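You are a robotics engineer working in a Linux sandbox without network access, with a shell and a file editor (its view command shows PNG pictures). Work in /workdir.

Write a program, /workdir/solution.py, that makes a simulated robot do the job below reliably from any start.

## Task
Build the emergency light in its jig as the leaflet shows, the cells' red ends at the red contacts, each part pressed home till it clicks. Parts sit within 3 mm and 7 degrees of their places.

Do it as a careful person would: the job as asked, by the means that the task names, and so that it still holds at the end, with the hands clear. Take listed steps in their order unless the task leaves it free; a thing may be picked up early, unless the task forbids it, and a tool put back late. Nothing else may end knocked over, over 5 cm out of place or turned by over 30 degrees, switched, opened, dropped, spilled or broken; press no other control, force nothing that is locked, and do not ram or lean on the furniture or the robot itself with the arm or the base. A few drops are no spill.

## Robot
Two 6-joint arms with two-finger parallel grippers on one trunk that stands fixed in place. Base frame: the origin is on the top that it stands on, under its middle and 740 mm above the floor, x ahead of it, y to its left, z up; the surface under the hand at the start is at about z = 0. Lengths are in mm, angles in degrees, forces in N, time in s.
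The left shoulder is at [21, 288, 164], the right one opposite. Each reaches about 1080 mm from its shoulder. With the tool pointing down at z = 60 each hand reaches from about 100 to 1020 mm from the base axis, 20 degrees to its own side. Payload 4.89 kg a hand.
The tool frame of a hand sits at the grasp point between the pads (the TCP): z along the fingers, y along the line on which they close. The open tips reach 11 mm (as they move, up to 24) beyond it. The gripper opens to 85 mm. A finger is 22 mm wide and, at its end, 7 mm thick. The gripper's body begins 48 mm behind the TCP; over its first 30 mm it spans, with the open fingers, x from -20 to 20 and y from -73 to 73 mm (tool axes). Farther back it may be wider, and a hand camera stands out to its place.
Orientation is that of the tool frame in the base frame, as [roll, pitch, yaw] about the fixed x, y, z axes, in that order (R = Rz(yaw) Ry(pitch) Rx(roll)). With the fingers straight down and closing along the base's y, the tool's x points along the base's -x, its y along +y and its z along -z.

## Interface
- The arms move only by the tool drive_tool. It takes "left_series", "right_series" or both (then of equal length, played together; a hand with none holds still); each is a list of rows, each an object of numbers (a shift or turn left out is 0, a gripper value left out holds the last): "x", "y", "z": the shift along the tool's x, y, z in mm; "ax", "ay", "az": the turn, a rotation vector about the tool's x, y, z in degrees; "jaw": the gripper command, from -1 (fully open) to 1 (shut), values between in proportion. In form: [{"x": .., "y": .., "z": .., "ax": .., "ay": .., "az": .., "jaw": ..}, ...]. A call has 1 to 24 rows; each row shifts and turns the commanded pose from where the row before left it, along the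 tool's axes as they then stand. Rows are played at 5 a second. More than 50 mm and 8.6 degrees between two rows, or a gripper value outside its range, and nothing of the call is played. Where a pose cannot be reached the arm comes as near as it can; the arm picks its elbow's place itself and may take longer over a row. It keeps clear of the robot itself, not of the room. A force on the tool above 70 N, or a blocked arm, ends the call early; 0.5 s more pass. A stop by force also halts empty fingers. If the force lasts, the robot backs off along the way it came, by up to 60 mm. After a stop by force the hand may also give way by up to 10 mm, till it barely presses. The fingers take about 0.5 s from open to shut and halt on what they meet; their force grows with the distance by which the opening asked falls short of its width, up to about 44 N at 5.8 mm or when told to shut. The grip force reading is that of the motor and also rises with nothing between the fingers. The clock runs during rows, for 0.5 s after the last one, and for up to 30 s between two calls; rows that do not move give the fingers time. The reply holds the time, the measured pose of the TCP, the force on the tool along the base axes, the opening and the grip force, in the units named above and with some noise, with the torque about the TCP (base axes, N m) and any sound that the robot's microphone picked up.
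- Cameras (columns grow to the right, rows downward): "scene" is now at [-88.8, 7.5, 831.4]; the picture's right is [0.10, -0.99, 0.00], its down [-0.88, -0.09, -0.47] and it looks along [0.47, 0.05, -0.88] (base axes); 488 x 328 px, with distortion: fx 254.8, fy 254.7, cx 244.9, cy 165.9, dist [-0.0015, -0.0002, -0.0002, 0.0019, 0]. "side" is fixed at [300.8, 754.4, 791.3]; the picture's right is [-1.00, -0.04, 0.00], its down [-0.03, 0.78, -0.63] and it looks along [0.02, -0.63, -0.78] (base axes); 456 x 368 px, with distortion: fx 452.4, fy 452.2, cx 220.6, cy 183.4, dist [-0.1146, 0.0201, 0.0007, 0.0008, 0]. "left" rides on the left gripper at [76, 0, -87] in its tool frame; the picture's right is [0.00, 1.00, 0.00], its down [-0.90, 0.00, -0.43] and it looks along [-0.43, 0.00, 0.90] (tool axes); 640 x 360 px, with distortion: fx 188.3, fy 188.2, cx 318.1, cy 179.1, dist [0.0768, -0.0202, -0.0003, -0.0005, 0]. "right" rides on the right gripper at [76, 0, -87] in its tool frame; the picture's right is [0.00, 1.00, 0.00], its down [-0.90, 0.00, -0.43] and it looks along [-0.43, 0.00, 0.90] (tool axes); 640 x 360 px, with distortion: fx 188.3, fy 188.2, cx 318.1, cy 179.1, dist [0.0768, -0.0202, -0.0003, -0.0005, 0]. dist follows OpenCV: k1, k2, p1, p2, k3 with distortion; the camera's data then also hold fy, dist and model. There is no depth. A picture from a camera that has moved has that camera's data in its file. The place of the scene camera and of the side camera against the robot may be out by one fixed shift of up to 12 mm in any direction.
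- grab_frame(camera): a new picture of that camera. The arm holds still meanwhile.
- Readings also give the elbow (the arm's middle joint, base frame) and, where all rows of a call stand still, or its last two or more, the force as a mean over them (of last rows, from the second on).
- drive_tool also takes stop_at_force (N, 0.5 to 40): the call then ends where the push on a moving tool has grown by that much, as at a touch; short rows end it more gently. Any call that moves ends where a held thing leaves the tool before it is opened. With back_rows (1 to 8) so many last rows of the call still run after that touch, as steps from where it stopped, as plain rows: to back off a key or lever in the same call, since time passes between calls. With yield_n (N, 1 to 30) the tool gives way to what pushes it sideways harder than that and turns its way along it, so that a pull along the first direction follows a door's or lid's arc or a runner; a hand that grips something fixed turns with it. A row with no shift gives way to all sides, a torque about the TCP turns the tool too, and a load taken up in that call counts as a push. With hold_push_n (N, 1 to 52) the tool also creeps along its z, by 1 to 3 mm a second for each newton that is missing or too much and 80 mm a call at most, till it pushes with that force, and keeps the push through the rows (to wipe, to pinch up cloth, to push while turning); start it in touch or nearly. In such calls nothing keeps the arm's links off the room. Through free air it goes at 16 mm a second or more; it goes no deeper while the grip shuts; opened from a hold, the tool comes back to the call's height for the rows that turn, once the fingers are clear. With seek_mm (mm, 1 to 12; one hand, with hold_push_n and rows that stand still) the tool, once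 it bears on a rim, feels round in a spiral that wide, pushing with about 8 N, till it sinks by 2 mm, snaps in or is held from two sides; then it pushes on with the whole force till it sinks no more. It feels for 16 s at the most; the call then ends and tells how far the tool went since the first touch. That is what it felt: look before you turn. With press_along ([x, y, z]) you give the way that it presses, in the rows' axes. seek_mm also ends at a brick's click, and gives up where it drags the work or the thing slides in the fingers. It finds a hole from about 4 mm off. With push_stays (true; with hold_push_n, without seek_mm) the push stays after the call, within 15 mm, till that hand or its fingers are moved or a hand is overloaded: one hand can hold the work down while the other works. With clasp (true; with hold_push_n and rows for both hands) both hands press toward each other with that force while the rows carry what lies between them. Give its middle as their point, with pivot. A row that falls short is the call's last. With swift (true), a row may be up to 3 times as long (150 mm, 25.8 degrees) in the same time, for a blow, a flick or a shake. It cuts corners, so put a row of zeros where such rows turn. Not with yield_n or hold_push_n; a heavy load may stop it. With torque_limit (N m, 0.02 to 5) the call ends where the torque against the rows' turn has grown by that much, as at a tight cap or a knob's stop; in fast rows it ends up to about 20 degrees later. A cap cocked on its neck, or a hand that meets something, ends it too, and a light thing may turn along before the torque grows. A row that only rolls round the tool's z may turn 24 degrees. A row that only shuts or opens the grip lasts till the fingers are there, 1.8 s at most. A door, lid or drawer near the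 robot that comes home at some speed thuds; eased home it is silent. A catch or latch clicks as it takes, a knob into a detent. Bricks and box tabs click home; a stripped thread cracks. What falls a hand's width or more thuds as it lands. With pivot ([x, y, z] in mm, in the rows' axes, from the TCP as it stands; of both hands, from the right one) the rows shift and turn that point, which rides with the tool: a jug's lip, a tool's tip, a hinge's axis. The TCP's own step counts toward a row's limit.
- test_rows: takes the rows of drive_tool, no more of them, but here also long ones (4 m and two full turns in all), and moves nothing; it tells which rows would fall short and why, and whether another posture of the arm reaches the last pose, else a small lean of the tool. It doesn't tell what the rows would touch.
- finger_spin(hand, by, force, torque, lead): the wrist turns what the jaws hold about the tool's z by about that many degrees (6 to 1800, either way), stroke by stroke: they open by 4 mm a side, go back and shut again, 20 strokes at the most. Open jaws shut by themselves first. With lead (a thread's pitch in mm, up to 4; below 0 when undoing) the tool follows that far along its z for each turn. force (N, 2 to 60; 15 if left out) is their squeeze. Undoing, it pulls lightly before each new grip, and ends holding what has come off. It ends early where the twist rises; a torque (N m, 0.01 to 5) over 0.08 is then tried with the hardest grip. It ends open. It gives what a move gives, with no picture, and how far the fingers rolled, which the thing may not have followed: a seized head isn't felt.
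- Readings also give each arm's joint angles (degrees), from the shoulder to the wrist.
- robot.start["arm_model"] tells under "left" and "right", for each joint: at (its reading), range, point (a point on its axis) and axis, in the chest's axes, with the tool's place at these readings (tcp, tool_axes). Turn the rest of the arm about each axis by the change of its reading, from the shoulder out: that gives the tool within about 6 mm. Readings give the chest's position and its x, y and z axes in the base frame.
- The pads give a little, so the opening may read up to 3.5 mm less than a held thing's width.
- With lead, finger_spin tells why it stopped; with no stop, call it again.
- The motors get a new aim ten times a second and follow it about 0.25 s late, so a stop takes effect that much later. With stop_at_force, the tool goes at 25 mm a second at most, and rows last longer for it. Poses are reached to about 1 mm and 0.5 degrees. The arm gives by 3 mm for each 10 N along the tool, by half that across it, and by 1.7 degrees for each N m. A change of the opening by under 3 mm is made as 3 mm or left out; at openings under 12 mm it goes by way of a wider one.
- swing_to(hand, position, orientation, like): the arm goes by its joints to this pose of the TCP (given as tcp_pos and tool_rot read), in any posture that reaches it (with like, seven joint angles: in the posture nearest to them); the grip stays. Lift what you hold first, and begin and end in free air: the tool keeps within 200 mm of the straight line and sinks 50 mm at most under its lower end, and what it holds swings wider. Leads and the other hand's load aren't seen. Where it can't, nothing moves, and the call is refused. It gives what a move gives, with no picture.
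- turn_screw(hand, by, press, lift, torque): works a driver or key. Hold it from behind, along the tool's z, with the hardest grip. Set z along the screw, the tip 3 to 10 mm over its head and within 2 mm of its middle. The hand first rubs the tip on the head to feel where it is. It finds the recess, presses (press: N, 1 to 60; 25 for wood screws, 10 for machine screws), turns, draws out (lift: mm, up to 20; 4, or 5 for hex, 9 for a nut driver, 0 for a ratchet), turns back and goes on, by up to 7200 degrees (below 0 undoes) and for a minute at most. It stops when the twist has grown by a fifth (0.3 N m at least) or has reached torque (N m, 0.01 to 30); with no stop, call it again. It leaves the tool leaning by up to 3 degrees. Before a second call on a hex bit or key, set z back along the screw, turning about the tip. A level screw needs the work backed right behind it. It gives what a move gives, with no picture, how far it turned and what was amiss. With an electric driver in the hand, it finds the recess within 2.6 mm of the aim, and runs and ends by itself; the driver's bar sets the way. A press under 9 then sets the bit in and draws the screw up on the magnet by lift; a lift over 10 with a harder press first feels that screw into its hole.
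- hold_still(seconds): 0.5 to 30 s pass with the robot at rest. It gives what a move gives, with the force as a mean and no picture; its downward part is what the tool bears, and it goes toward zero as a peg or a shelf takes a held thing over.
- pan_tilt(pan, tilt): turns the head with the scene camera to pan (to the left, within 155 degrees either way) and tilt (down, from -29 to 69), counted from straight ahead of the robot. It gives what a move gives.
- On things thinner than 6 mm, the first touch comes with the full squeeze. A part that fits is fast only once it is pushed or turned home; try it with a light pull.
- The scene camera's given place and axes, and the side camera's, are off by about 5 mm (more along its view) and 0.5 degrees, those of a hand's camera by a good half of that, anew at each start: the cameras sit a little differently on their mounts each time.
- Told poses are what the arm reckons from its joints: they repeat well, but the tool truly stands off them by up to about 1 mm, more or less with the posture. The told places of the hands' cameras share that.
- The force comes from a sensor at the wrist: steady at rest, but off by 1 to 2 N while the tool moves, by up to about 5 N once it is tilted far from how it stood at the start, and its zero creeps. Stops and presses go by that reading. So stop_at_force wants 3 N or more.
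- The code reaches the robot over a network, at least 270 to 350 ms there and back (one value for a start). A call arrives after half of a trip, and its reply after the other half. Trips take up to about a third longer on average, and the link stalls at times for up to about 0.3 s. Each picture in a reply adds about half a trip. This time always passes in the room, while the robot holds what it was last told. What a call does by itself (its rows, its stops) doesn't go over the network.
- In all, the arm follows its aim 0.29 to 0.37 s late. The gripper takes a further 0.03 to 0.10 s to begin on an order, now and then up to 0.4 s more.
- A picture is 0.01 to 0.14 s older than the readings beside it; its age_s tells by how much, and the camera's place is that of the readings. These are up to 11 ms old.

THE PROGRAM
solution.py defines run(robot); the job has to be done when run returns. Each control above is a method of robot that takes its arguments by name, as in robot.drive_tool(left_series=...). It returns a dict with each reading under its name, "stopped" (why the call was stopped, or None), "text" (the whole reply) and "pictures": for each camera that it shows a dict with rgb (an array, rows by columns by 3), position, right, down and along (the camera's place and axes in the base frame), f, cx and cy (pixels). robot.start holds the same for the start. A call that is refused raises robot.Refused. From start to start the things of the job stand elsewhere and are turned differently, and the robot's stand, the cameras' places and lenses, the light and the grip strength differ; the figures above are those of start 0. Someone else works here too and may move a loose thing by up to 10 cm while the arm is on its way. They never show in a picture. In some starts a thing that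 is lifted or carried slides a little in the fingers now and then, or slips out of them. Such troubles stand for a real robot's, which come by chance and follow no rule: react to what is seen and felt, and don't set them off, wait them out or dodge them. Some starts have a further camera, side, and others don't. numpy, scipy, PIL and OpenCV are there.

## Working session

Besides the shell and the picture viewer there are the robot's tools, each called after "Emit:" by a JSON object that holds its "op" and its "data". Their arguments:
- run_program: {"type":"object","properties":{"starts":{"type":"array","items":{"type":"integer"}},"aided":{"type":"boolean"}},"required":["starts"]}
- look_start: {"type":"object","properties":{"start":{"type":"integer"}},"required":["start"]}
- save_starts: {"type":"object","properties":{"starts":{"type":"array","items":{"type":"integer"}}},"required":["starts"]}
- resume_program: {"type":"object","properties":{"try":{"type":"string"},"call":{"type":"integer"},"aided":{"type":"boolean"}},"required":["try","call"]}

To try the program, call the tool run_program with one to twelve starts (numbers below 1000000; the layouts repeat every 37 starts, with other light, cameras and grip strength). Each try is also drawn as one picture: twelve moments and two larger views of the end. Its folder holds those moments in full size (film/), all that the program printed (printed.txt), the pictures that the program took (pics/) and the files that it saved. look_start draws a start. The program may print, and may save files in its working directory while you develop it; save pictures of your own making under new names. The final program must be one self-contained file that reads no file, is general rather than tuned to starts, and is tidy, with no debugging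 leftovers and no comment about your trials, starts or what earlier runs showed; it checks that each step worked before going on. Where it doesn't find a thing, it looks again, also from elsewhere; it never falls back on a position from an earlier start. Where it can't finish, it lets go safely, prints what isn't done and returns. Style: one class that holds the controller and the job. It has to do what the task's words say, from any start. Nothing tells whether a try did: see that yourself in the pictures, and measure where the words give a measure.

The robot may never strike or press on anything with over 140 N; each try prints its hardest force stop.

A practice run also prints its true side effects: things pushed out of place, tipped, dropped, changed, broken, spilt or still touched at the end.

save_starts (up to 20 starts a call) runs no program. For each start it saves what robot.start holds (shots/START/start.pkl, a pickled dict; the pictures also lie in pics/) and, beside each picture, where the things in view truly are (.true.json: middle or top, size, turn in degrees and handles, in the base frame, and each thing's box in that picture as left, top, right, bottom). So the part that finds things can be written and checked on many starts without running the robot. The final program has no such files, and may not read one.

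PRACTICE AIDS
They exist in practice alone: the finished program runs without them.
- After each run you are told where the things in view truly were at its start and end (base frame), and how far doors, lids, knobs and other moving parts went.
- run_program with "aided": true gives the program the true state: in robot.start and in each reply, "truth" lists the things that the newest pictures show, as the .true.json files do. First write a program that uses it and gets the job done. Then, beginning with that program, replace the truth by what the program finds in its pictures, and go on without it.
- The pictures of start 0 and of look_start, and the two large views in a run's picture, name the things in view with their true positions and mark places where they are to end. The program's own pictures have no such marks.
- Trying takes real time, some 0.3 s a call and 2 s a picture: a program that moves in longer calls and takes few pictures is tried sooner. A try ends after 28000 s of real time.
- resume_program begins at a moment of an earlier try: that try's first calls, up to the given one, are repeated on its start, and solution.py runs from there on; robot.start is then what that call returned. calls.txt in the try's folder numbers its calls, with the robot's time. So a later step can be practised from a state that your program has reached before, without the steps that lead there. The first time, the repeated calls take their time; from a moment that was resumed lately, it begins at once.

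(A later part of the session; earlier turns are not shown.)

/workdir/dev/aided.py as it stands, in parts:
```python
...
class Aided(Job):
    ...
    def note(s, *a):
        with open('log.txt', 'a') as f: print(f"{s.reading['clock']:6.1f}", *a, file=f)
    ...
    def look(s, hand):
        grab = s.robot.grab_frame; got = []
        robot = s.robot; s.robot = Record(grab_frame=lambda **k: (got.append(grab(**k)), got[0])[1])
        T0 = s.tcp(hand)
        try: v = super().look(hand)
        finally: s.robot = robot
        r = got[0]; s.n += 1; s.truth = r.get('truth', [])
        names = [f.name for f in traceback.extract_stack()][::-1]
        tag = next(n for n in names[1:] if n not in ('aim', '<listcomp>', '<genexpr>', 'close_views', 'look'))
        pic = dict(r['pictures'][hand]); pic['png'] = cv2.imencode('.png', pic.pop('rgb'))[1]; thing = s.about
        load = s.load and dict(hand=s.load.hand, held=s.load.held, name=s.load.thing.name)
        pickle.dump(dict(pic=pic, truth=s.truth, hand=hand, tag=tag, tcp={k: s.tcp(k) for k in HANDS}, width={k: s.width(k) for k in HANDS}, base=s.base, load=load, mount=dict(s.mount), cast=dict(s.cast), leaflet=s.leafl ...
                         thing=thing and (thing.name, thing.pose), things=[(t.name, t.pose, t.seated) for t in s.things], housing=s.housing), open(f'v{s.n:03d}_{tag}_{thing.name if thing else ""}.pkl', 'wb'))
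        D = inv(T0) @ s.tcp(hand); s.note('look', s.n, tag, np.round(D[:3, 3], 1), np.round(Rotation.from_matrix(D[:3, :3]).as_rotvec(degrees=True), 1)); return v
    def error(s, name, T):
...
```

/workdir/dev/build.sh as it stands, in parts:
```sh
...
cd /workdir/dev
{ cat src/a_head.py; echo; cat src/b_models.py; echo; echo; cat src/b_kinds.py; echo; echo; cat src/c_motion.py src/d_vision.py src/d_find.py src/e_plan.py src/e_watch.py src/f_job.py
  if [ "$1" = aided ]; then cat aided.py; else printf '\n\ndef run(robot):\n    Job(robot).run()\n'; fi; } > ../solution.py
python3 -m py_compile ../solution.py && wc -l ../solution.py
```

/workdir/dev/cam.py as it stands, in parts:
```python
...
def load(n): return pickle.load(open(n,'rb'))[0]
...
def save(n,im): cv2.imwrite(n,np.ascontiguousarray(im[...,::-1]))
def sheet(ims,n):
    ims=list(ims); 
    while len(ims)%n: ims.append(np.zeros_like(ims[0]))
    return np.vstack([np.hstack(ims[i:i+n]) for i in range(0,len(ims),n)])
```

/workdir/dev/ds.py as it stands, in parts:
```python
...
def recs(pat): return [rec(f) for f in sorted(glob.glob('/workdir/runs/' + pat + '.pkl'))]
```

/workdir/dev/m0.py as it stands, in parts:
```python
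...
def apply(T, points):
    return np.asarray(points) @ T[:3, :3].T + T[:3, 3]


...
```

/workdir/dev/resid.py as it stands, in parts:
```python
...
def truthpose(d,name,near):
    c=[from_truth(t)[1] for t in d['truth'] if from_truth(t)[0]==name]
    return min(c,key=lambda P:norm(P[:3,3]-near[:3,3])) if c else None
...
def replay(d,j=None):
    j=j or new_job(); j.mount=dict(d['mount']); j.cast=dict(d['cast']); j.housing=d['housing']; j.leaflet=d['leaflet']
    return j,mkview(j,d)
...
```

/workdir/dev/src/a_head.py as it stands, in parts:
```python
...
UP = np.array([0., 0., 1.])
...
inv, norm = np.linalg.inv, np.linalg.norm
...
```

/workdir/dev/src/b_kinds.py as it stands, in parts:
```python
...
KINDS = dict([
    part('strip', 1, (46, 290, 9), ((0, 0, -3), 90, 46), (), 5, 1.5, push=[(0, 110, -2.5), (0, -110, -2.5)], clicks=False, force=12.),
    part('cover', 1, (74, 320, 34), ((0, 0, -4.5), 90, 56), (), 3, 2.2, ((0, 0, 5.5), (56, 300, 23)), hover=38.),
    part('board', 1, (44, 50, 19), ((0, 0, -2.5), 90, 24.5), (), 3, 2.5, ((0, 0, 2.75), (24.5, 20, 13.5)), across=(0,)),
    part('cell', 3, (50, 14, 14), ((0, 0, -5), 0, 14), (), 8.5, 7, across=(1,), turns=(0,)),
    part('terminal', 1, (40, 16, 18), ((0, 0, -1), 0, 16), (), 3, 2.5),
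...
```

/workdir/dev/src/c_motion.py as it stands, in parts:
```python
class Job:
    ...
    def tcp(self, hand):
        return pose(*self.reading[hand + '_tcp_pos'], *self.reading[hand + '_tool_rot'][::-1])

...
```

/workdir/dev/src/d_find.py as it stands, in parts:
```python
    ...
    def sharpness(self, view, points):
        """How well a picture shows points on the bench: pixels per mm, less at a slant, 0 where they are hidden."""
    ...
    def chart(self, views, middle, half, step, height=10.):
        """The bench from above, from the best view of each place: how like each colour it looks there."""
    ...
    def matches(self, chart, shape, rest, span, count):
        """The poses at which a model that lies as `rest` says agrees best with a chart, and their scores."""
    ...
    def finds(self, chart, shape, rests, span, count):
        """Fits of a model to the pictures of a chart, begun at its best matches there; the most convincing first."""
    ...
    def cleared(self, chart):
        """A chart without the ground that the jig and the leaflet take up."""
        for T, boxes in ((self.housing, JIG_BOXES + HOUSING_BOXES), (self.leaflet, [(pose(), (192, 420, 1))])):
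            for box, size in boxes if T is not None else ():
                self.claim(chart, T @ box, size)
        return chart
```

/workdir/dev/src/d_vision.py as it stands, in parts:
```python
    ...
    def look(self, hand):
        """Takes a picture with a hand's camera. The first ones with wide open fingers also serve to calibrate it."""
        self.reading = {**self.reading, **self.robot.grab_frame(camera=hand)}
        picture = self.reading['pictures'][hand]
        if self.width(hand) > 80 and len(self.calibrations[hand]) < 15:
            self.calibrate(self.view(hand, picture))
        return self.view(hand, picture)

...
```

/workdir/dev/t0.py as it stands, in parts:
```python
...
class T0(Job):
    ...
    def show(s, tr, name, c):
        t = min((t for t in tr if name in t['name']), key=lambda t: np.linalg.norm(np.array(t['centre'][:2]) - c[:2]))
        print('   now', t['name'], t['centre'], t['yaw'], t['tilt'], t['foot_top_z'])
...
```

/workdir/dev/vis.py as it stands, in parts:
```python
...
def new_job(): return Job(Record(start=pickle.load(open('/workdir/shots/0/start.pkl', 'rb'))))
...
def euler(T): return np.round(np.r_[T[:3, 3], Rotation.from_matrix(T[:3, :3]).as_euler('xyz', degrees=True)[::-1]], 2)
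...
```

Emit:
{"op": "run_program", "data": {"starts": [1,2,3,4,5,6,7,8], "aided": true}}

```text
start 1: the program ran to its end; ended at 929 s after 530 calls; force stops 0; side effects: em cover is still touched; picture: runs/024_start1/film.png
truly, at the start (base frame, mm): white led strip middle [244.0, -72.0, 5.0], turned -93.0 degrees; green cell middle [270.0, -274.0, 13.0], turned -73.0 degrees; green cell middle [546.0, -289.0, 7.0], turned 120.0 degrees; green cell middle [428.0, -459.0, 7.0], turned -135.0 degrees; charger board middle [264.0, 355.0, 9.0], turned -140.0 degrees; red fuse middle [78.0, 98.0, 6.0], turned -59.0 degrees; terminal block middle [163.0, 17.0, 9.0], turned 8.0 degrees; cable grommet middle [321.0, 245.0, 6.0], turned -146.0 degrees; cable grommet middle [248.0, 204.0, 6.0], turned -102.0 degrees; opal dome middle [409.0, -265.0, 7.0], turned 5.0 degrees; opal dome middle [120.0, -105.0, 7.0], turned 166.0 degrees; clear cover middle [479.0, -25.0, 17.0], turned -88.0 degrees; emergency light leaflet middle [647.0, 23.0, 133.0], turned -91.0 degrees; emergency light housing middle [350.0, -30.0, 21.0], turned -90.0 degrees; cell rest middle [283.0, -314.0, 6.0], turned -73.0 degrees
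truly, at the end (base frame, mm): white led strip middle [349.0, -30.0, 37.0], turned -90.0 degrees; green cell middle [349.0, -65.0, 15.0], turned -90.0 degrees; green cell middle [349.0, -97.0, 15.0], turned -90.0 degrees; green cell middle [349.0, -129.0, 15.0], turned -90.0 degrees; charger board middle [349.0, -8.0, 17.0], turned 89.0 degrees; red fuse middle [349.0, 42.0, 16.0], turned 90.0 degrees; terminal block middle [349.0, 76.0, 13.0], turned -90.0 degrees; cable grommet middle [349.0, 129.0, 15.0], turned 89.0 degrees; cable grommet middle [349.0, -188.0, 15.0], turned 90.0 degrees; opal dome middle [349.0, -100.0, 41.0], turned 5.0 degrees; opal dome middle [349.0, 40.0, 42.0], turned -105.0 degrees; pilot cap middle [349.0, -30.0, 41.0], turned 8.0 degrees; clear cover middle [399.0, -287.0, 416.0], turned -180.0 degrees; cell rest middle [283.0, -314.0, 6.0], turned -73.0 degrees; fuse stand middle [345.0, 300.0, 6.0], turned -90.0 degrees
Trying again: the left hand was stopped on its way.
Trying again: the cover does not enter its seat.
Trying again: there is no place to put the cover down.
Trying again: there is no place to put the cover down.
Trying again: there is no place to put the cover down.
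Trying again: there is no place to put the cover down.
Trying again: there is no place to put the cover down.
Trying again: there is no place to put the cover down.
Stopped: the cover could not be fitted. Not fitted: cover.
While clearing the hands: there is no place to put the cover down.

start 2: the program ran to its end; ended at 1857 s after 1124 calls; force stops 0; side effects: none; picture: runs/024_start2/film.png
truly, at the start (base frame, mm): white led strip middle [196.0, 137.0, 5.0], turned 92.0 degrees; green cell middle [510.0, -117.0, 7.0], turned 11.0 degrees; green cell middle [529.0, -222.0, 7.0], turned -128.0 degrees; green cell middle [313.0, -169.0, 7.0], turned 48.0 degrees; charger board middle [384.0, 295.0, 9.0], turned 77.0 degrees; red fuse middle [510.0, 349.0, 6.0], turned 2.0 degrees; terminal block middle [294.0, 326.0, 9.0], turned 172.0 degrees; cable grommet middle [219.0, 368.0, 6.0], turned 167.0 degrees; cable grommet middle [446.0, 287.0, 6.0], turned -69.0 degrees; opal dome middle [200.0, -236.0, 7.0], turned -158.0 degrees; opal dome middle [102.0, -56.0, 7.0], turned -144.0 degrees; pilot cap middle [246.0, -166.0, 7.0], turned 103.0 degrees; clear cover middle [472.0, 95.0, 17.0], turned -87.0 degrees; emergency light leaflet middle [648.0, 121.0, 133.0], turned -90.0 degrees; cell rest middle [380.0, -215.0, 6.0], turned -90.0 degrees; fuse stand middle [345.0, 400.0, 6.0], turned -90.0 degrees
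truly, at the end (base frame, mm): white led strip middle [349.0, 69.0, 37.0], turned 90.0 degrees; green cell middle [349.0, 2.0, 15.0], turned -90.0 degrees; green cell middle [349.0, -30.0, 15.0], turned -90.0 degrees; green cell middle [349.0, 34.0, 15.0], turned -90.0 degrees; charger board middle [349.0, 91.0, 17.0], turned -90.0 degrees; red fuse middle [350.0, 141.0, 17.0], turned -91.0 degrees; terminal block middle [349.0, 175.0, 13.0], turned 90.0 degrees; cable grommet middle [350.0, 228.0, 15.0], turned -91.0 degrees; cable grommet middle [349.0, -89.0, 15.0], turned 90.0 degrees; opal dome middle [349.0, -1.0, 41.0], turned -69.0 degrees; opal dome middle [349.0, 139.0, 41.0], turned -54.0 degrees; pilot cap middle [349.0, 69.0, 41.0], turned 163.0 degrees; clear cover middle [480.0, 81.0, 17.0], turned -88.0 degrees; fuse stand middle [345.0, 400.0, 6.0], turned -90.0 degrees; cell rest middle [380.0, -215.0, 6.0], turned -90.0 degrees
Trying again: the fingers met something beside the grommet.
Trying again: no grommet is to be seen.
Trying again: the fingers met something beside the grommet.
Trying again: the cover is not where it was.
Trying again: the cover is not where it was.
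Trying again: the cover is not where it was.
Trying again: the cover is not where it was.
Trying again: the cover is not where it was.
Trying again: the cover is not where it was.
Trying again: the cover is not where it was.
Stopped: the cover could not be fitted. Not fitted: cover.

start 3: the program ran to its end; ended at 816 s after 500 calls; force stops 0; side effects: none; picture: runs/024_start3/film.png
truly, at the start (base frame, mm): white led strip middle [89.0, 188.0, 5.0], turned -100.0 degrees; green cell middle [475.0, -243.0, 7.0], turned 162.0 degrees; green cell middle [523.0, -338.0, 7.0], turned -31.0 degrees; green cell middle [297.0, -321.0, 7.0], turned -81.0 degrees; charger board middle [380.0, 419.0, 9.0], turned -5.0 degrees; red fuse middle [275.0, 33.0, 6.0], turned -120.0 degrees; terminal block middle [301.0, 197.0, 9.0], turned 70.0 degrees; cable grommet middle [433.0, 239.0, 6.0], turned -137.0 degrees; cable grommet middle [235.0, -101.0, 6.0], turned 122.0 degrees; opal dome middle [172.0, -79.0, 7.0], turned -73.0 degrees; opal dome middle [106.0, -184.0, 7.0], turned 120.0 degrees; clear cover middle [466.0, 17.0, 17.0], turned 94.0 degrees; emergency light leaflet middle [635.0, -4.0, 133.0], turned -91.0 degrees; fuse stand middle [345.0, 300.0, 6.0], turned -90.0 degrees; cell rest middle [380.0, -315.0, 6.0], turned -90.0 degrees; emergency light housing middle [350.0, -30.0, 21.0], turned -90.0 degrees
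truly, at the end (base frame, mm): white led strip middle [89.0, 188.0, 5.0], turned -100.0 degrees; green cell middle [475.0, -243.0, 7.0], turned 162.0 degrees; green cell middle [523.0, -338.0, 7.0], turned -31.0 degrees; green cell middle [297.0, -321.0, 7.0], turned -81.0 degrees; charger board middle [380.0, 419.0, 9.0], turned -5.0 degrees; red fuse middle [275.0, 33.0, 6.0], turned -120.0 degrees; terminal block middle [301.0, 197.0, 9.0], turned 70.0 degrees; cable grommet middle [351.0, 129.0, 15.0], turned -91.0 degrees; cable grommet middle [284.0, -49.0, 10.0], turned -170.0 degrees; opal dome middle [172.0, -79.0, 7.0], turned -73.0 degrees; opal dome middle [106.0, -184.0, 7.0], turned 120.0 degrees; pilot cap middle [174.0, -323.0, 7.0], turned -129.0 degrees; clear cover middle [466.0, 17.0, 17.0], turned 94.0 degrees; cell rest middle [380.0, -315.0, 6.0], turned -90.0 degrees; fuse stand middle [345.0, 300.0, 6.0], turned -90.0 degrees
Trying again: the right hand was stopped on its way.
Trying again: no grommet is to be seen.
Trying again: no grommet is to be seen.
Trying again: no grommet is to be seen.
Trying again: no grommet is to be seen.
Trying again: no grommet is to be seen.
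Trying again: no grommet is to be seen.
Stopped: the grommet could not be fitted. Not fitted: grommet, board, fuse, terminal, cell, cell, cell, strip, cap, dome, dome, cover.

start 4: the program ran to its end; ended at 285 s after 153 calls; force stops 0; side effects: em grommet0 is still touched; picture: runs/024_start4/film.png
truly, at the start (base frame, mm): white led strip middle [141.0, 78.0, 5.0], turned 106.0 degrees; green cell middle [392.0, -255.0, 7.0], turned -144.0 degrees; green cell middle [490.0, -200.0, 7.0], turned 18.0 degrees; green cell middle [279.0, -270.0, 13.0], turned -78.0 degrees; charger board middle [423.0, 257.0, 9.0], turned 144.0 degrees; red fuse middle [322.0, 284.0, 6.0], turned -96.0 degrees; terminal block middle [188.0, 361.0, 9.0], turned 146.0 degrees; cable grommet middle [251.0, 374.0, 6.0], turned -97.0 degrees; cable grommet middle [476.0, 146.0, 6.0], turned -105.0 degrees; opal dome middle [553.0, -308.0, 7.0], turned -171.0 degrees; opal dome middle [162.0, -236.0, 7.0], turned 97.0 degrees; pilot cap middle [473.0, -34.0, 7.0], turned -126.0 degrees; clear cover middle [258.0, 89.0, 17.0], turned -89.0 degrees; emergency light leaflet middle [612.0, 65.0, 133.0], turned -92.0 degrees; emergency light housing middle [350.0, 20.0, 21.0], turned -90.0 degrees; fuse stand middle [345.0, 350.0, 6.0], turned -90.0 degrees
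truly, at the end (base frame, mm): white led strip middle [141.0, 78.0, 5.0], turned 106.0 degrees; green cell middle [392.0, -255.0, 7.0], turned -144.0 degrees; green cell middle [490.0, -200.0, 7.0], turned 18.0 degrees; green cell middle [279.0, -270.0, 13.0], turned -78.0 degrees; charger board middle [423.0, 257.0, 9.0], turned 144.0 degrees; red fuse middle [322.0, 284.0, 6.0], turned -96.0 degrees; terminal block middle [188.0, 361.0, 9.0], turned 146.0 degrees; cable grommet middle [423.0, 399.0, 403.0], turned -180.0 degrees; cable grommet middle [476.0, 146.0, 6.0], turned -105.0 degrees; opal dome middle [553.0, -308.0, 7.0], turned -171.0 degrees; opal dome middle [162.0, -236.0, 7.0], turned 97.0 degrees; pilot cap middle [473.0, -34.0, 7.0], turned -126.0 degrees; clear cover middle [258.0, 89.0, 17.0], turned -89.0 degrees; fuse stand middle [345.0, 350.0, 6.0], turned -90.0 degrees; cell rest middle [270.0, -230.0, 6.0], turned -78.0 degrees
Trying again: the grommet does not enter its seat.
Trying again: there is no place to put the grommet down.
Trying again: there is no place to put the grommet down.
Trying again: there is no place to put the grommet down.
Trying again: there is no place to put the grommet down.
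Trying again: there is no place to put the grommet down.
Trying again: there is no place to put the grommet down.
Stopped: the grommet could not be fitted. Not fitted: grommet, grommet, board, fuse, terminal, cell, cell, cell, strip, cap, dome, dome, cover.
While clearing the hands: there is no place to put the grommet down.

start 5: the program ran to its end; ended at 1437 s after 880 calls; force stops 0; side effects: none; picture: runs/024_start5/film.png
truly, at the start (base frame, mm): white led strip middle [173.0, 43.0, 5.0], turned 119.0 degrees; green cell middle [395.0, -200.0, 7.0], turned -23.0 degrees; green cell middle [307.0, -289.0, 13.0], turned -129.0 degrees; green cell middle [280.0, -322.0, 13.0], turned -129.0 degrees; charger board middle [370.0, 255.0, 9.0], turned 122.0 degrees; red fuse middle [456.0, 351.0, 6.0], turned -1.0 degrees; terminal block middle [216.0, 322.0, 9.0], turned -119.0 degrees; cable grommet middle [403.0, 434.0, 6.0], turned -74.0 degrees; cable grommet middle [293.0, 350.0, 6.0], turned -173.0 degrees; opal dome middle [453.0, -243.0, 7.0], turned -154.0 degrees; opal dome middle [173.0, -262.0, 7.0], turned -61.0 degrees; clear cover middle [468.0, 74.0, 17.0], turned -92.0 degrees; emergency light leaflet middle [634.0, 81.0, 133.0], turned -92.0 degrees; cell rest middle [306.0, -290.0, 6.0], turned -129.0 degrees; fuse stand middle [345.0, 350.0, 6.0], turned -90.0 degrees
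truly, at the end (base frame, mm): white led strip middle [349.0, 21.0, 37.0], turned 90.0 degrees; green cell middle [350.0, -14.0, 15.0], turned -90.0 degrees; green cell middle [350.0, -46.0, 15.0], turned -90.0 degrees; green cell middle [350.0, -79.0, 15.0], turned -90.0 degrees; charger board middle [350.0, 43.0, 17.0], turned 90.0 degrees; red fuse middle [350.0, 92.0, 16.0], turned 90.0 degrees; terminal block middle [350.0, 127.0, 13.0], turned -90.0 degrees; cable grommet middle [350.0, -138.0, 15.0], turned 90.0 degrees; cable grommet middle [350.0, 179.0, 15.0], turned -89.0 degrees; opal dome middle [349.0, 91.0, 41.0], turned -148.0 degrees; opal dome middle [349.0, -49.0, 41.0], turned -121.0 degrees; pilot cap middle [349.0, 21.0, 41.0], turned 162.0 degrees; clear cover middle [468.0, 74.0, 17.0], turned -92.0 degrees; fuse stand middle [345.0, 350.0, 6.0], turned -90.0 degrees; cell rest middle [307.0, -290.0, 6.0], turned -129.0 degrees
Trying again: the dome has moved.
Trying again: the cover is not where it was.
Trying again: the cover is not where it was.
Trying again: the cover is not where it was.
Trying again: the cover is not where it was.
Trying again: the cover is not where it was.
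Trying again: the cover is not where it was.
Trying again: the cover is not where it was.
Stopped: the cover could not be fitted. Not fitted: cover.

start 6: the program ran to its end; ended at 1254 s after 780 calls; force stops 0; side effects: none; picture: runs/024_start6/film.png
truly, at the start (base frame, mm): white led strip middle [172.0, 84.0, 5.0], turned -108.0 degrees; green cell middle [455.0, -290.0, 7.0], turned -92.0 degrees; green cell middle [419.0, -217.0, 7.0], turned 66.0 degrees; green cell middle [266.0, -371.0, 13.0], turned -108.0 degrees; charger board middle [0.0, 208.0, 9.0], turned -102.0 degrees; red fuse middle [283.0, 344.0, 6.0], turned -166.0 degrees; terminal block middle [187.0, -157.0, 9.0], turned 133.0 degrees; cable grommet middle [67.0, 322.0, 6.0], turned -87.0 degrees; cable grommet middle [368.0, 289.0, 6.0], turned 110.0 degrees; opal dome middle [301.0, -459.0, 7.0], turned 167.0 degrees; opal dome middle [115.0, -203.0, 7.0], turned -138.0 degrees; pilot cap middle [72.0, -77.0, 7.0], turned -105.0 degrees; clear cover middle [419.0, -4.0, 17.0], turned -90.0 degrees; cell rest middle [278.0, -331.0, 6.0], turned -108.0 degrees; emergency light leaflet middle [573.0, -22.0, 133.0], turned -90.0 degrees; emergency light housing middle [300.0, -30.0, 21.0], turned -90.0 degrees
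truly, at the end (base frame, mm): white led strip middle [172.0, 84.0, 5.0], turned -108.0 degrees; green cell middle [301.0, -97.0, 15.0], turned -90.0 degrees; green cell middle [301.0, -65.0, 15.0], turned -90.0 degrees; green cell middle [266.0, -371.0, 13.0], turned -108.0 degrees; charger board middle [301.0, -8.0, 17.0], turned 90.0 degrees; red fuse middle [301.0, 42.0, 16.0], turned 90.0 degrees; terminal block middle [301.0, 76.0, 13.0], turned -90.0 degrees; cable grommet middle [301.0, -189.0, 15.0], turned 91.0 degrees; cable grommet middle [301.0, 128.0, 15.0], turned -90.0 degrees; opal dome middle [301.0, -459.0, 7.0], turned 167.0 degrees; opal dome middle [115.0, -203.0, 7.0], turned -138.0 degrees; pilot cap middle [72.0, -77.0, 7.0], turned -105.0 degrees; clear cover middle [419.0, -4.0, 17.0], turned -90.0 degrees; cell rest middle [278.0, -331.0, 6.0], turned -108.0 degrees
Trying again: no grommet is to be seen.
Trying again: no grommet is to be seen.
Trying again: no cell is to be seen.
Trying again: no hand can take the cell.
Trying again: no cell is to be seen.
Trying again: no cell is to be seen.
Trying again: no cell is to be seen.
Trying again: no cell is to be seen.
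Trying again: no cell is to be seen.
Stopped: the cell could not be fitted. Not fitted: cell, strip, cap, dome, dome, cover.

start 7: the program ran to its end; ended at 1134 s after 666 calls; force stops 0; side effects: none; picture: runs/024_start7/film.png
truly, at the start (base frame, mm): white led strip middle [240.0, 23.0, 5.0], turned -92.0 degrees; green cell middle [115.0, -70.0, 7.0], turned -96.0 degrees; green cell middle [238.0, -266.0, 7.0], turned -4.0 degrees; green cell middle [320.0, -326.0, 7.0], turned 132.0 degrees; charger board middle [487.0, 257.0, 9.0], turned 66.0 degrees; red fuse middle [261.0, 201.0, 6.0], turned 55.0 degrees; terminal block middle [412.0, 259.0, 9.0], turned 15.0 degrees; cable grommet middle [311.0, 441.0, 6.0], turned -144.0 degrees; cable grommet middle [98.0, 186.0, 6.0], turned 41.0 degrees; opal dome middle [193.0, -252.0, 7.0], turned 84.0 degrees; opal dome middle [254.0, -198.0, 7.0], turned -96.0 degrees; pilot cap middle [473.0, -158.0, 7.0], turned 16.0 degrees; clear cover middle [467.0, 38.0, 17.0], turned -93.0 degrees; emergency light leaflet middle [631.0, -24.0, 133.0], turned -89.0 degrees; cell rest middle [380.0, -265.0, 6.0], turned -90.0 degrees; emergency light housing middle [350.0, 20.0, 21.0], turned -90.0 degrees
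truly, at the end (base frame, mm): white led strip middle [240.0, 23.0, 5.0], turned -92.0 degrees; green cell middle [115.0, -70.0, 7.0], turned -96.0 degrees; green cell middle [238.0, -266.0, 7.0], turned -4.0 degrees; green cell middle [320.0, -326.0, 7.0], turned 132.0 degrees; charger board middle [350.0, 41.0, 17.0], turned -90.0 degrees; red fuse middle [350.0, 91.0, 16.0], turned 90.0 degrees; terminal block middle [412.0, 259.0, 9.0], turned 15.0 degrees; cable grommet middle [350.0, -139.0, 15.0], turned 90.0 degrees; cable grommet middle [350.0, 178.0, 15.0], turned -90.0 degrees; opal dome middle [193.0, -252.0, 7.0], turned 84.0 degrees; opal dome middle [254.0, -198.0, 7.0], turned -96.0 degrees; pilot cap middle [473.0, -158.0, 7.0], turned 16.0 degrees; clear cover middle [467.0, 38.0, 17.0], turned -93.0 degrees; cell rest middle [380.0, -265.0, 6.0], turned -90.0 degrees; fuse stand middle [345.0, 350.0, 6.0], turned -90.0 degrees
Trying again: the grommet has moved.
Trying again: no terminal is to be seen.
Trying again: no terminal is to be seen.
Trying again: no terminal is to be seen.
Trying again: no terminal is to be seen.
Trying again: no terminal is to be seen.
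Trying again: no terminal is to be seen.
Trying again: no terminal is to be seen.
Stopped: the terminal could not be fitted. Not fitted: terminal, cell, cell, cell, strip, cap, dome, dome, cover.

start 8: the program ran to its end; ended at 1206 s after 716 calls; force stops 0; side effects: none; picture: runs/024_start8/film.png
truly, at the start (base frame, mm): white led strip middle [169.0, 83.0, 5.0], turned 90.0 degrees; green cell middle [477.0, -137.0, 7.0], turned -156.0 degrees; green cell middle [468.0, -227.0, 7.0], turned 33.0 degrees; green cell middle [255.0, -340.0, 7.0], turned 16.0 degrees; charger board middle [332.0, 271.0, 9.0], turned 67.0 degrees; red fuse middle [229.0, 209.0, 6.0], turned -71.0 degrees; terminal block middle [264.0, 156.0, 9.0], turned -7.0 degrees; cable grommet middle [135.0, 264.0, 6.0], turned -127.0 degrees; cable grommet middle [279.0, 437.0, 6.0], turned 45.0 degrees; opal dome middle [272.0, 95.0, 7.0], turned -42.0 degrees; opal dome middle [472.0, -352.0, 7.0], turned 106.0 degrees; pilot cap middle [434.0, -140.0, 7.0], turned -148.0 degrees; clear cover middle [455.0, 106.0, 17.0], turned -91.0 degrees; emergency light leaflet middle [632.0, -91.0, 133.0], turned -91.0 degrees; cell rest middle [380.0, -265.0, 6.0], turned -90.0 degrees; fuse stand middle [345.0, 350.0, 6.0], turned -90.0 degrees
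truly, at the end (base frame, mm): white led strip middle [169.0, 83.0, 5.0], turned 90.0 degrees; green cell middle [351.0, -15.0, 15.0], turned -90.0 degrees; green cell middle [351.0, -47.0, 15.0], turned -90.0 degrees; green cell middle [351.0, -79.0, 15.0], turned -91.0 degrees; charger board middle [351.0, 42.0, 17.0], turned -90.0 degrees; red fuse middle [351.0, 92.0, 16.0], turned 89.0 degrees; terminal block middle [351.0, 126.0, 13.0], turned 90.0 degrees; cable grommet middle [351.0, 178.0, 15.0], turned -90.0 degrees; cable grommet middle [351.0, -139.0, 15.0], turned 90.0 degrees; opal dome middle [272.0, 95.0, 7.0], turned -42.0 degrees; opal dome middle [472.0, -352.0, 7.0], turned 106.0 degrees; pilot cap middle [434.0, -140.0, 7.0], turned -148.0 degrees; clear cover middle [455.0, 106.0, 17.0], turned -91.0 degrees; cell rest middle [380.0, -265.0, 6.0], turned -90.0 degrees; fuse stand middle [345.0, 350.0, 6.0], turned -90.0 degrees
Trying again: the strip is not where it was.
Trying again: the strip is not where it was.
Trying again: the strip is not where it was.
Trying again: the strip is not where it was.
Trying again: the strip is not where it was.
Trying again: the strip is not where it was.
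Trying again: the strip is not where it was.
Stopped: the strip could not be fitted. Not fitted: strip, cap, dome, dome, cover.
```

```bash
cd /workdir/runs; cat > /workdir/dev/lg.sh <<'EOF'
#!/bin/bash
# lg.sh run pattern before after
grep -E "$2" -B${3:-0} -A${4:-0} -m${5:-1} /workdir/runs/$1/log.txt | sed -e 's/stopped in row \([0-9]*\) ([a-z]* hand): the force on the tool changed.*/TOUCH/' -e 's/stopped in row.*it sank and bears.*/SANK/' -e 's/the [a-z]* tool went since the first touch:/went/' | cut -c1-${W:-170}
EOF
chmod +x /workdir/dev/lg.sh; L=/workdir/dev/lg.sh; echo S4; $L 024_start4 'does not enter' 28 6; echo S3; $L 024_start3 'stopped on its way' 7 1; echo S1;  $L 024_start1 'stopped on its way' 5 1
```

```text
S4
 209.6 TAKE grommet ('left', 0, 0) True 15 True
 217.3     l 26 [349.4, 161.1, 64.8] [-180.0, 33.1, -89.8] F [-0.8, -0.1, 0.3] w 20.1
 217.3 look 30 sight_load [ 0.  0. -0.] [ 0. -0.  0.]
 217.3 HOUSING [-0.6  0.7  0. ] -0.3 tilt 0 sup 0.79 len 592
 217.3 LOAD grommet before [0.3 0.5 0.1] 0.2 tilt 0 after [ 0.4 -4.3  3.2] 0.2 tilt 0 sup 0.64 len 51 sup 0.90 len 53
 219.3     l 2 [350.3, 168.0, 64.9] [-179.5, 28.9, -90.1] F [-0.8, -0.3, -0.4] w 20.1
 221.0     l 10 [350.0, 168.7, 56.0] [-180.0, 28.9, -90.4] F [-0.3, 0.0, 0.9] w 20.1 TOUCH
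 221.0 GAP 22.1
 228.1     l 1 [352.6, 171.7, 48.5] [179.7, 29.0, -90.4] F [-0.4, 0.4, 1.0] w 20.1 went [2.7, 2.9, -7.7] SANK
 228.1 SEEK
 236.1     l 1 [352.6, 169.6, 48.2] [179.8, 30.2, -90.3] F [-0.4, 0.5, 0.0] w 20.1 went [-0.2, -1.9, -0.3] SANK
 236.1 SEEK
 242.5     l 1 [352.4, 172.3, 48.7] [-179.5, 29.4, -89.0] F [-0.8, -0.3, 1.0] w 20.1 went [-0.2, 2.8, 0.9] SANK
 242.5 SEEK
 244.2     l 3 [352.6, 172.2, 61.8] [-179.5, 29.3, -89.0] F [-0.3, 0.3, -0.6] w 20.1
 244.2 look 31 sight_load [ 0.  0. -0.] [0. 0. 0.]
 244.2 HOUSING [-0.5  0.4  0. ] -0.4 tilt 0 sup 0.76 len 593
 244.2 LOAD grommet before [-0.4 -4.4  3.4] -0.3 tilt 2 after [-0.4 -4.5  3.5] -0.3 tilt 2 sup 0.96 len 53 sup 0.96 len 54
 246.1     l 2 [350.9, 168.9, 61.6] [180.0, 28.8, -90.2] F [-0.5, 0.2, -0.2] w 20.1
 247.7     l 9 [351.0, 169.1, 56.4] [180.0, 28.8, -90.2] F [-0.3, -0.1, 1.1] w 20.1 TOUCH
 247.7 GAP 22.5
 255.2     l 1 [350.7, 172.2, 48.6] [179.9, 28.9, -90.3] F [-0.3, 0.1, 0.7] w 20.1 went [-0.2, 3.3, -7.6] SANK
 255.2 SEEK
 259.7     l 1 [350.9, 169.6, 47.7] [-179.9, 29.9, -89.7] F [-1.3, -0.4, 0.7] w 20.1 went [0.1, -2.4, -0.5] SANK
 259.7 SEEK
 265.6     l 1 [351.6, 172.6, 48.8] [-179.5, 29.1, -89.0] F [-0.2, 0.1, 1.1] w 20.1 went [0.4, 3.2, 1.1] SANK
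 265.6 SEEK
 267.2     l 3 [351.5, 172.6, 61.7] [-179.4, 29.1, -89.0] F [-0.5, 0.1, -0.9] w 20.1
       SETBACK the grommet does not enter its seat
 267.2 STEP
 269.0     l 4 [351.2, 172.6, 86.5] [-179.5, 29.1, -89.0] F [-0.4, 0.2, -0.5] w 20.1
       SETBACK there is no place to put the grommet down
 269.0 STEP
       SETBACK there is no place to put the grommet down
 269.0 STEP
S3
 153.7 LOCATE grommet [ 0.3 -0.4 -0. ] -0.1 tilt 90 sup 0.85 len 245
 155.8     r 3 [217.3, -71.6, 32.4] [180.0, -57.0, -57.8] F [0.8, -3.3, 3.4] w 31.5
 157.9     r 6 [223.9, -82.9, 22.5] [180.0, -57.0, -58.3] F [0.5, -3.1, 4.1] w 31.5
 159.3     r 1 [223.9, -82.8, 22.6] [180.0, -57.0, -58.3] F [0.9, -3.3, 4.7] w 20.1
 161.4     r 4 [223.5, -83.2, 50.6] [180.0, -57.0, -58.3] F [0.8, -4.0, 3.8] w 20.1
 161.4 TAKE grommet ('right', 0, 0) True 28 True
 164.2     r 32 [241.1, -118.1, 80.8] [-142.6, -40.0, -115.2] F [0.6, -2.4, 3.6] w 0.0 stopped in row 8 (right hand): the held thing left the tool; the commanded pose is 
       SETBACK the right hand was stopped on its way
 164.2 STEP
S1
 131.1     l 6 [302.4, 232.9, 24.0] [-179.6, -56.9, 33.6] F [0.8, 1.0, -0.3] w 32.5
 132.5     l 1 [302.4, 232.8, 24.0] [-179.6, -56.9, 33.6] F [0.4, 0.7, -0.3] w 20.1
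 134.5     l 4 [302.3, 232.6, 51.6] [-179.6, -56.9, 33.6] F [1.1, 1.5, -1.7] w 20.1
 134.5 TAKE grommet ('left', 0, 0) True 25 True
 139.8     l 35 [336.3, 155.4, 81.6] [144.4, 15.7, 169.6] F [0.1, 1.2, 0.0] w 0.0 stopped in row 21 (left hand): the held thing left the tool; the commanded pose is now t
       SETBACK the left hand was stopped on its way
 139.8 STEP
```

```bash
cd /workdir/runs; grep -h ' look ' 024_start5/log.txt | head -40 | cut -c1-90 | awk 'NR%3==0'; L=/workdir/dev/lg.sh; echo S1;  $L 024_start1 'does not enter' 42 3 | grep -v look
```

```text
  14.7 look 3 survey [0. 0. 0.] [-0. -0.  0.]
  40.9 look 6 look_round [ 0. -0.  0.] [ 0. -0. -0.]
  67.3 look 9 inspect [-0. -0.  0.] [-0.  0. -0.]
  84.9 look 12 sight_load [ 0.  0. -0.] [ 0. -0.  0.]
 102.1 look 15 locate [0. 0. 0.] [ 0.  0. -0.]
 141.4 look 18 inspect [0. 0. 0.] [-0.  0.  0.]
 162.0 look 21 sight_load [ 0.  0. -0.] [ 0.  0. -0.]
 192.6 look 24 locate [-0.  0.  0.] [0. 0. 0.]
 223.4 look 27 inspect [-0.  0.  0.] [-0.  0. -0.]
 252.4 look 30 inspect [ 0. -0.  0.] [-0. -0.  0.]
 287.5 look 33 check_leaflet [0. 0. 0.] [-0. -0. -0.]
 308.7 look 36 sight_load [ 0. -0.  0.] [-0.  0.  0.]
 333.9 look 39 sight_load [0. 0. 0.] [ 0. -0.  0.]
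S1
 801.4     r 6 [529.6, -151.3, 81.2] [-179.8, -5.2, 179.9] F [0.5, 0.1, -0.1] w 85.2
 805.4     r 10 [399.8, -286.4, 430.0] [179.8, 0.2, 179.9] F [0.7, 0.2, -0.1] w 85.2
 809.5     l 14 [513.0, 71.0, 81.3] [-179.9, -4.9, 149.9] F [0.1, 1.2, 0.1] w 85.2
 809.5 INSPECT cover [ 0.4 -0.6  0. ] 0.4 tilt 0 sup 0.68 len 1993
 814.4     l 14 [419.9, 399.2, 431.0] [-179.9, 0.0, 179.9] F [0.9, 0.6, 0.3] w 85.2
 818.4     r 13 [477.5, -25.0, 73.4] [179.7, -0.2, -87.5] F [0.8, 0.5, 0.0] w 68.5
 818.4 LOCATE cover [ 0.4 -0.6  0. ] 0.3 tilt 0 sup 0.68 len 2908
 820.7     r 4 [479.9, -25.1, 48.0] [-179.7, 0.3, -87.5] F [1.2, 0.4, 0.1] w 68.5
 822.9     r 6 [479.8, -25.9, 31.5] [179.8, -0.1, -88.0] F [0.5, 0.9, -0.1] w 68.5
 824.8     r 1 [479.7, -25.9, 31.6] [179.8, -0.1, -88.0] F [0.5, -0.2, 0.3] w 56.1
 826.9     r 4 [479.5, -26.1, 59.4] [179.8, -0.1, -88.0] F [0.7, -0.1, -1.4] w 56.1
 826.9 TAKE cover ('right', 0, 0) True 17 True
 830.1     r 9 [350.4, -31.5, 89.2] [-179.9, 0.2, -90.1] F [1.1, 0.5, -1.6] w 56.1
 830.1 HOUSING [ 0.4 -0.5  0. ] -0.2 tilt 0 sup 0.39 len 132
 830.1 LOAD cover before [-0.6 -0.1 -0.3] -0.1 tilt 0 after [-0.5 -0.2  2.9] -0.1 tilt 0 sup 0.55 len 759 sup 0.86 len 758
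 832.0     r 2 [350.7, -30.0, 88.7] [179.9, -0.8, -90.1] F [1.5, -0.2, -1.4] w 56.1
 835.2     r 13 [351.0, -30.4, 54.1] [179.9, -0.6, -90.1] F [1.3, 0.7, -0.5] w 56.1 TOUCH
 835.2 GAP 5.7
 852.8     r 1 [350.2, -31.2, 52.3] [-179.9, 0.0, -90.6] F [-2.1, 5.5, 5.9] w 56.1 went [-0.6, -0.5, -0.4]
 852.8 SEEK
 869.9     r 1 [349.9, -28.8, 51.7] [-179.7, 0.7, -94.2] F [2.5, 3.1, 5.0] w 57.7 went [-0.5, 2.5, -0.8]
 869.9 SEEK
 875.9     r 1 [348.8, -27.0, 51.4] [-179.7, 0.6, -95.8] F [2.1, -0.1, 0.5] w 58.3 went [-0.9, 2.0, -0.2] SANK
 875.9 SEEK
 878.0     r 6 [348.6, -26.6, 86.5] [-179.4, 0.6, -95.9] F [0.4, 0.9, -1.9] w 58.3
 878.0 HOUSING [ 1.  -0.5  0. ] -0.2 tilt 0 sup 0.47 len 274
 878.0 LOAD cover before [-0.1  2.8  1.2] -5.9 tilt 0 after [0.1 3.9 3.4] -3.0 tilt 0 sup 0.12 len 771 sup 0.41 len 757
 880.2     r 3 [349.5, -29.2, 86.6] [179.8, -10.1, -93.1] F [1.3, -0.3, -0.7] w 58.0
 882.5     r 13 [349.8, -29.4, 68.7] [179.6, -9.9, -92.9] F [0.7, 0.0, 0.5] w 56.4 TOUCH
 882.5 GAP 22.5
 889.7     r 1 [347.2, -28.5, 54.5] [179.2, -10.7, -90.7] F [1.3, -0.4, 1.3] w 56.4 went [-2.4, 0.4, -13.3] SANK
 889.7 SEEK
 899.5     r 1 [349.2, -24.3, 51.8] [179.7, -10.4, -90.7] F [2.5, -1.2, 1.7] w 56.1 went [2.0, 4.3, -2.6] SANK
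 899.5 SEEK
 917.0     r 1 [349.7, -25.1, 51.6] [179.8, -11.0, -89.5] F [3.0, -1.9, 11.6] w 56.1 went [0.3, -0.8, -0.3]
 917.0 SEEK
 919.1     r 6 [348.5, -25.7, 81.0] [179.9, -10.5, -89.1] F [0.8, 0.2, -0.8] w 56.1
       SETBACK the cover does not enter its seat
 919.1 STEP
       SETBACK there is no place to put the cover down
 919.1 STEP
```

```bash
cd /workdir/dev; export OMP_NUM_THREADS=1; cat > /tmp/x.py <<'EOF'
exec(open('resid.py').read())
run='024_start5'; n=0
for f in sorted(glob.glob(f'/workdir/runs/{run}/v*.pkl'))[:40]:
    d=pickle.load(open(f,'rb')); T=d['tcp'][d['hand']]; p=d['pic']
    if d['hand']!='left': continue
    C=np.eye(4); C[:3,:3]=np.transpose([p[a] for a in ('right','down','along')]); C[:3,3]=p['position']
    D=inv(T)@C; R0=np.array([[0,-.9,-.43],[1,0,0],[0,-.43,.9]])
    print(d['tag'][:8],D[:3,3],Rotation.from_matrix(D[:3,:3]@R0.T).as_rotvec(degrees=True),euler(T)[2:], p['along'])
    n+=1
    if n>17: break
EOF
python3 - < /tmp/x.py
```

```text
overview [ 76.1  -0.1 -87.5] [0.04 0.12 0.12] [ 430.2 -180.     0.  -180. ] [ 0.43 -0.   -0.9 ]
survey [ 76.1    0.25 -87.18] [0.05 0.   0.06] [ 89.2 150.2  -5.1 179.9] [ 0.3  -0.17 -0.94]
look_rou [ 75.95   0.24 -87.5 ] [ 0.01 -0.01  0.12] [200.7 120.3 -20.  180. ] [ 0.05 -0.08 -1.  ]
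look_rou [ 76.26  -0.27 -87.6 ] [-0.07  0.08  0.14] [199.9 -90.3 -20.  179.9] [-0.   0.1 -1. ]
inspect [ 76.07  -0.25 -87.67] [-0.02 -0.    0.12] [  58.1 -180.   -20.  -179.9] [ 0.1 -0.  -1. ]
inspect [ 76.11  -0.15 -87.76] [-0.02 -0.01  0.12] [  58.1 -180.   -20.  -179.9] [ 0.1 -0.  -1. ]
locate [ 76.19   0.07 -87.42] [-0.03  0.02  0.1 ] [  62.1   96.7  -38.  -179.9] [-0.03  0.21 -0.98]
sight_lo [ 76.05  -0.1  -87.41] [0.03 0.06 0.1 ] [ 57.3 150.1 -38.  179.8] [-0.19  0.11 -0.98]
inspect [ 76.16  -0.13 -87.5 ] [ 0.   -0.01  0.11] [ 57.2 150.1 -19.9 179.9] [ 0.09 -0.05 -1.  ]
inspect [ 76.19  -0.13 -87.6 ] [0.   0.   0.11] [ 57.2 150.1 -19.9 179.9] [ 0.09 -0.05 -1.  ]
locate [ 75.98  -0.1  -87.36] [-0.09  0.01  0.08] [ 49.6  59.7 -57.  179.9] [ 0.27  0.45 -0.85]
sight_lo [ 76.28  -0.11 -87.45] [0.01 0.06 0.13] [ 63.5 -89.9  33.  180. ] [-0.    0.85 -0.52]
inspect [ 76.24  -0.22 -87.4 ] [-0.07  0.06  0.17] [  56.7 -150.   -20.  -179.8] [ 0.08  0.04 -1.  ]
inspect [ 76.29  -0.3  -87.38] [-0.07  0.06  0.18] [  56.7 -150.   -20.  -179.8] [ 0.08  0.04 -1.  ]
locate [ 76.12  -0.11 -87.25] [-0.07 -0.02  0.07] [ 49.4 106.3 -57.1 179.9] [-0.14  0.5  -0.85]
sight_lo [ 76.22   0.16 -87.52] [0.07 0.07 0.05] [ 65.4  89.9  33.2 179.7] [ 0.   -0.85 -0.52]
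inspect [ 76.03  -0.35 -87.23] [-0.07  0.06  0.1 ] [ 61.4 180.  -19.9 179.9] [ 0.1  0.  -1. ]
locate [ 76.09   0.1  -87.83] [0.07 0.09 0.08] [  72.3  121.8    0.1 -179.7] [ 0.22 -0.37 -0.9 ]
```

```bash
cd /workdir/dev; python3 - <<'EOF'
s=open('src/d_vision.py').read()
s=s.replace("""        self.reading = {**self.reading, **self.robot.grab_frame(camera=hand)}
        picture = self.reading['pictures'][hand]
""","""        picture = self.robot.grab_frame(camera=hand)['pictures'][hand]
""")
open('src/d_vision.py','w').write(s)
s=open('aided.py').read()
s=s.replace("        T0 = s.tcp(hand)\n","").replace("D = inv(T0) @ s.tcp(hand); s.note('look', s.n, tag, np.round(D[:3, 3], 1), np.round(Rotation.from_matrix(D[:3, :3]).as_rotvec(degrees=True), 1)); return v","s.note('look', s.n, tag); return v")
open('aided.py','w').write(s)
EOF
export OMP_NUM_THREADS=1; cat > /tmp/x.py <<'EOF'
exec(open('resid.py').read())
ims=[]
for run,name in (('024_start2','cover'),('024_start5','cover'),('024_start8','strip')):
    ds=recs(run+f'/v*inspect_{name}')[:2]; views=[]; j=new_job()
    for d in ds: j,v=replay(d,j); views.append(v)
    k=KINDS[name]; T=ds[0]['thing'][1]
    ch=j.cleared(j.chart(views,T[:2,3],[norm(k.size)/2+25]*2,max(1.,k.size.max()/100)))
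    print(run,euler(T),euler(truthpose(ds[0],name,T)))
    for sc,P in j.matches(ch,k.shape,k.rests[0],180,3): print('  ',round(sc,2),euler(P)[:4])
    print([ (round(f.score,2),round(f.support,2)) for f in j.finds(ch,k.shape,k.rests[:1],180,5)])
    probes = apply(T, k.shape.points[::len(k.shape.points) // 12]) * (1, 1, 0) + UP * 26
    print([j.sharpness(v,probes) for v in views])
    ims+=[show(v) for v in views]
cam.save('/workdir/pics/a.png',cam.sheet(ims,2))
EOF
python3 - < /tmp/x.py
```

```text
024_start2 [477.06  80.3   17.     1.73  -0.    -0.  ] [480.  81.  17.   2.   0.   0.]
   0.42 [472.56  75.8   17.     0.  ]
   0.28 [472.56 191.    17.     0.  ]
   0.23 [482.16 -39.4   17.     5.  ]
[]
[array([0.46, 0.55, 0.74, 0.91, 1.07, 1.07, 1.15, 0.  , 0.63, 0.  , 1.31, 0.43, 0.43]), array([1.33, 1.31, 1.18, 1.02, 0.85, 0.59, 0.  , 1.1 , 1.  , 0.85, 0.  , 1.18, 1.18])]
024_start5 [468.65  74.39  17.    -1.68  -0.     0.  ] [468.  74.  17.  -2.   0.   0.]
   0.44 [464.15  69.89  17.     0.  ]
   0.27 [464.15 185.09  17.     0.  ]
   0.23 [464.15 -45.31  17.     0.  ]
[]
[array([0.45, 0.54, 0.73, 0.91, 1.08, 1.11, 1.2 , 0.  , 0.  , 0.  , 1.37, 0.  , 0.  ]), array([1.34, 1.35, 1.23, 1.06, 0.89, 0.61, 0.  , 1.12, 1.03, 0.88, 0.  , 1.18, 1.18])]
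024_start8 [167.43  83.65   4.5    0.1   -0.    -0.  ] [169.   83.    4.5 180.    0.    0. ]
   0.7 [163.75  79.97   4.5    0.  ]
   0.4 [163.75 184.37   4.5    0.  ]
   0.4 [163.75 -24.43   4.5    0.  ]
[]
[array([0.  , 1.53, 0.  , 1.2 , 1.18, 0.  , 0.  , 0.  , 1.38, 1.09, 0.77, 1.17]), array([1.3 , 0.6 , 1.29, 0.  , 0.82, 1.02, 1.22, 1.32, 0.  , 0.  , 0.  , 0.81])]
```

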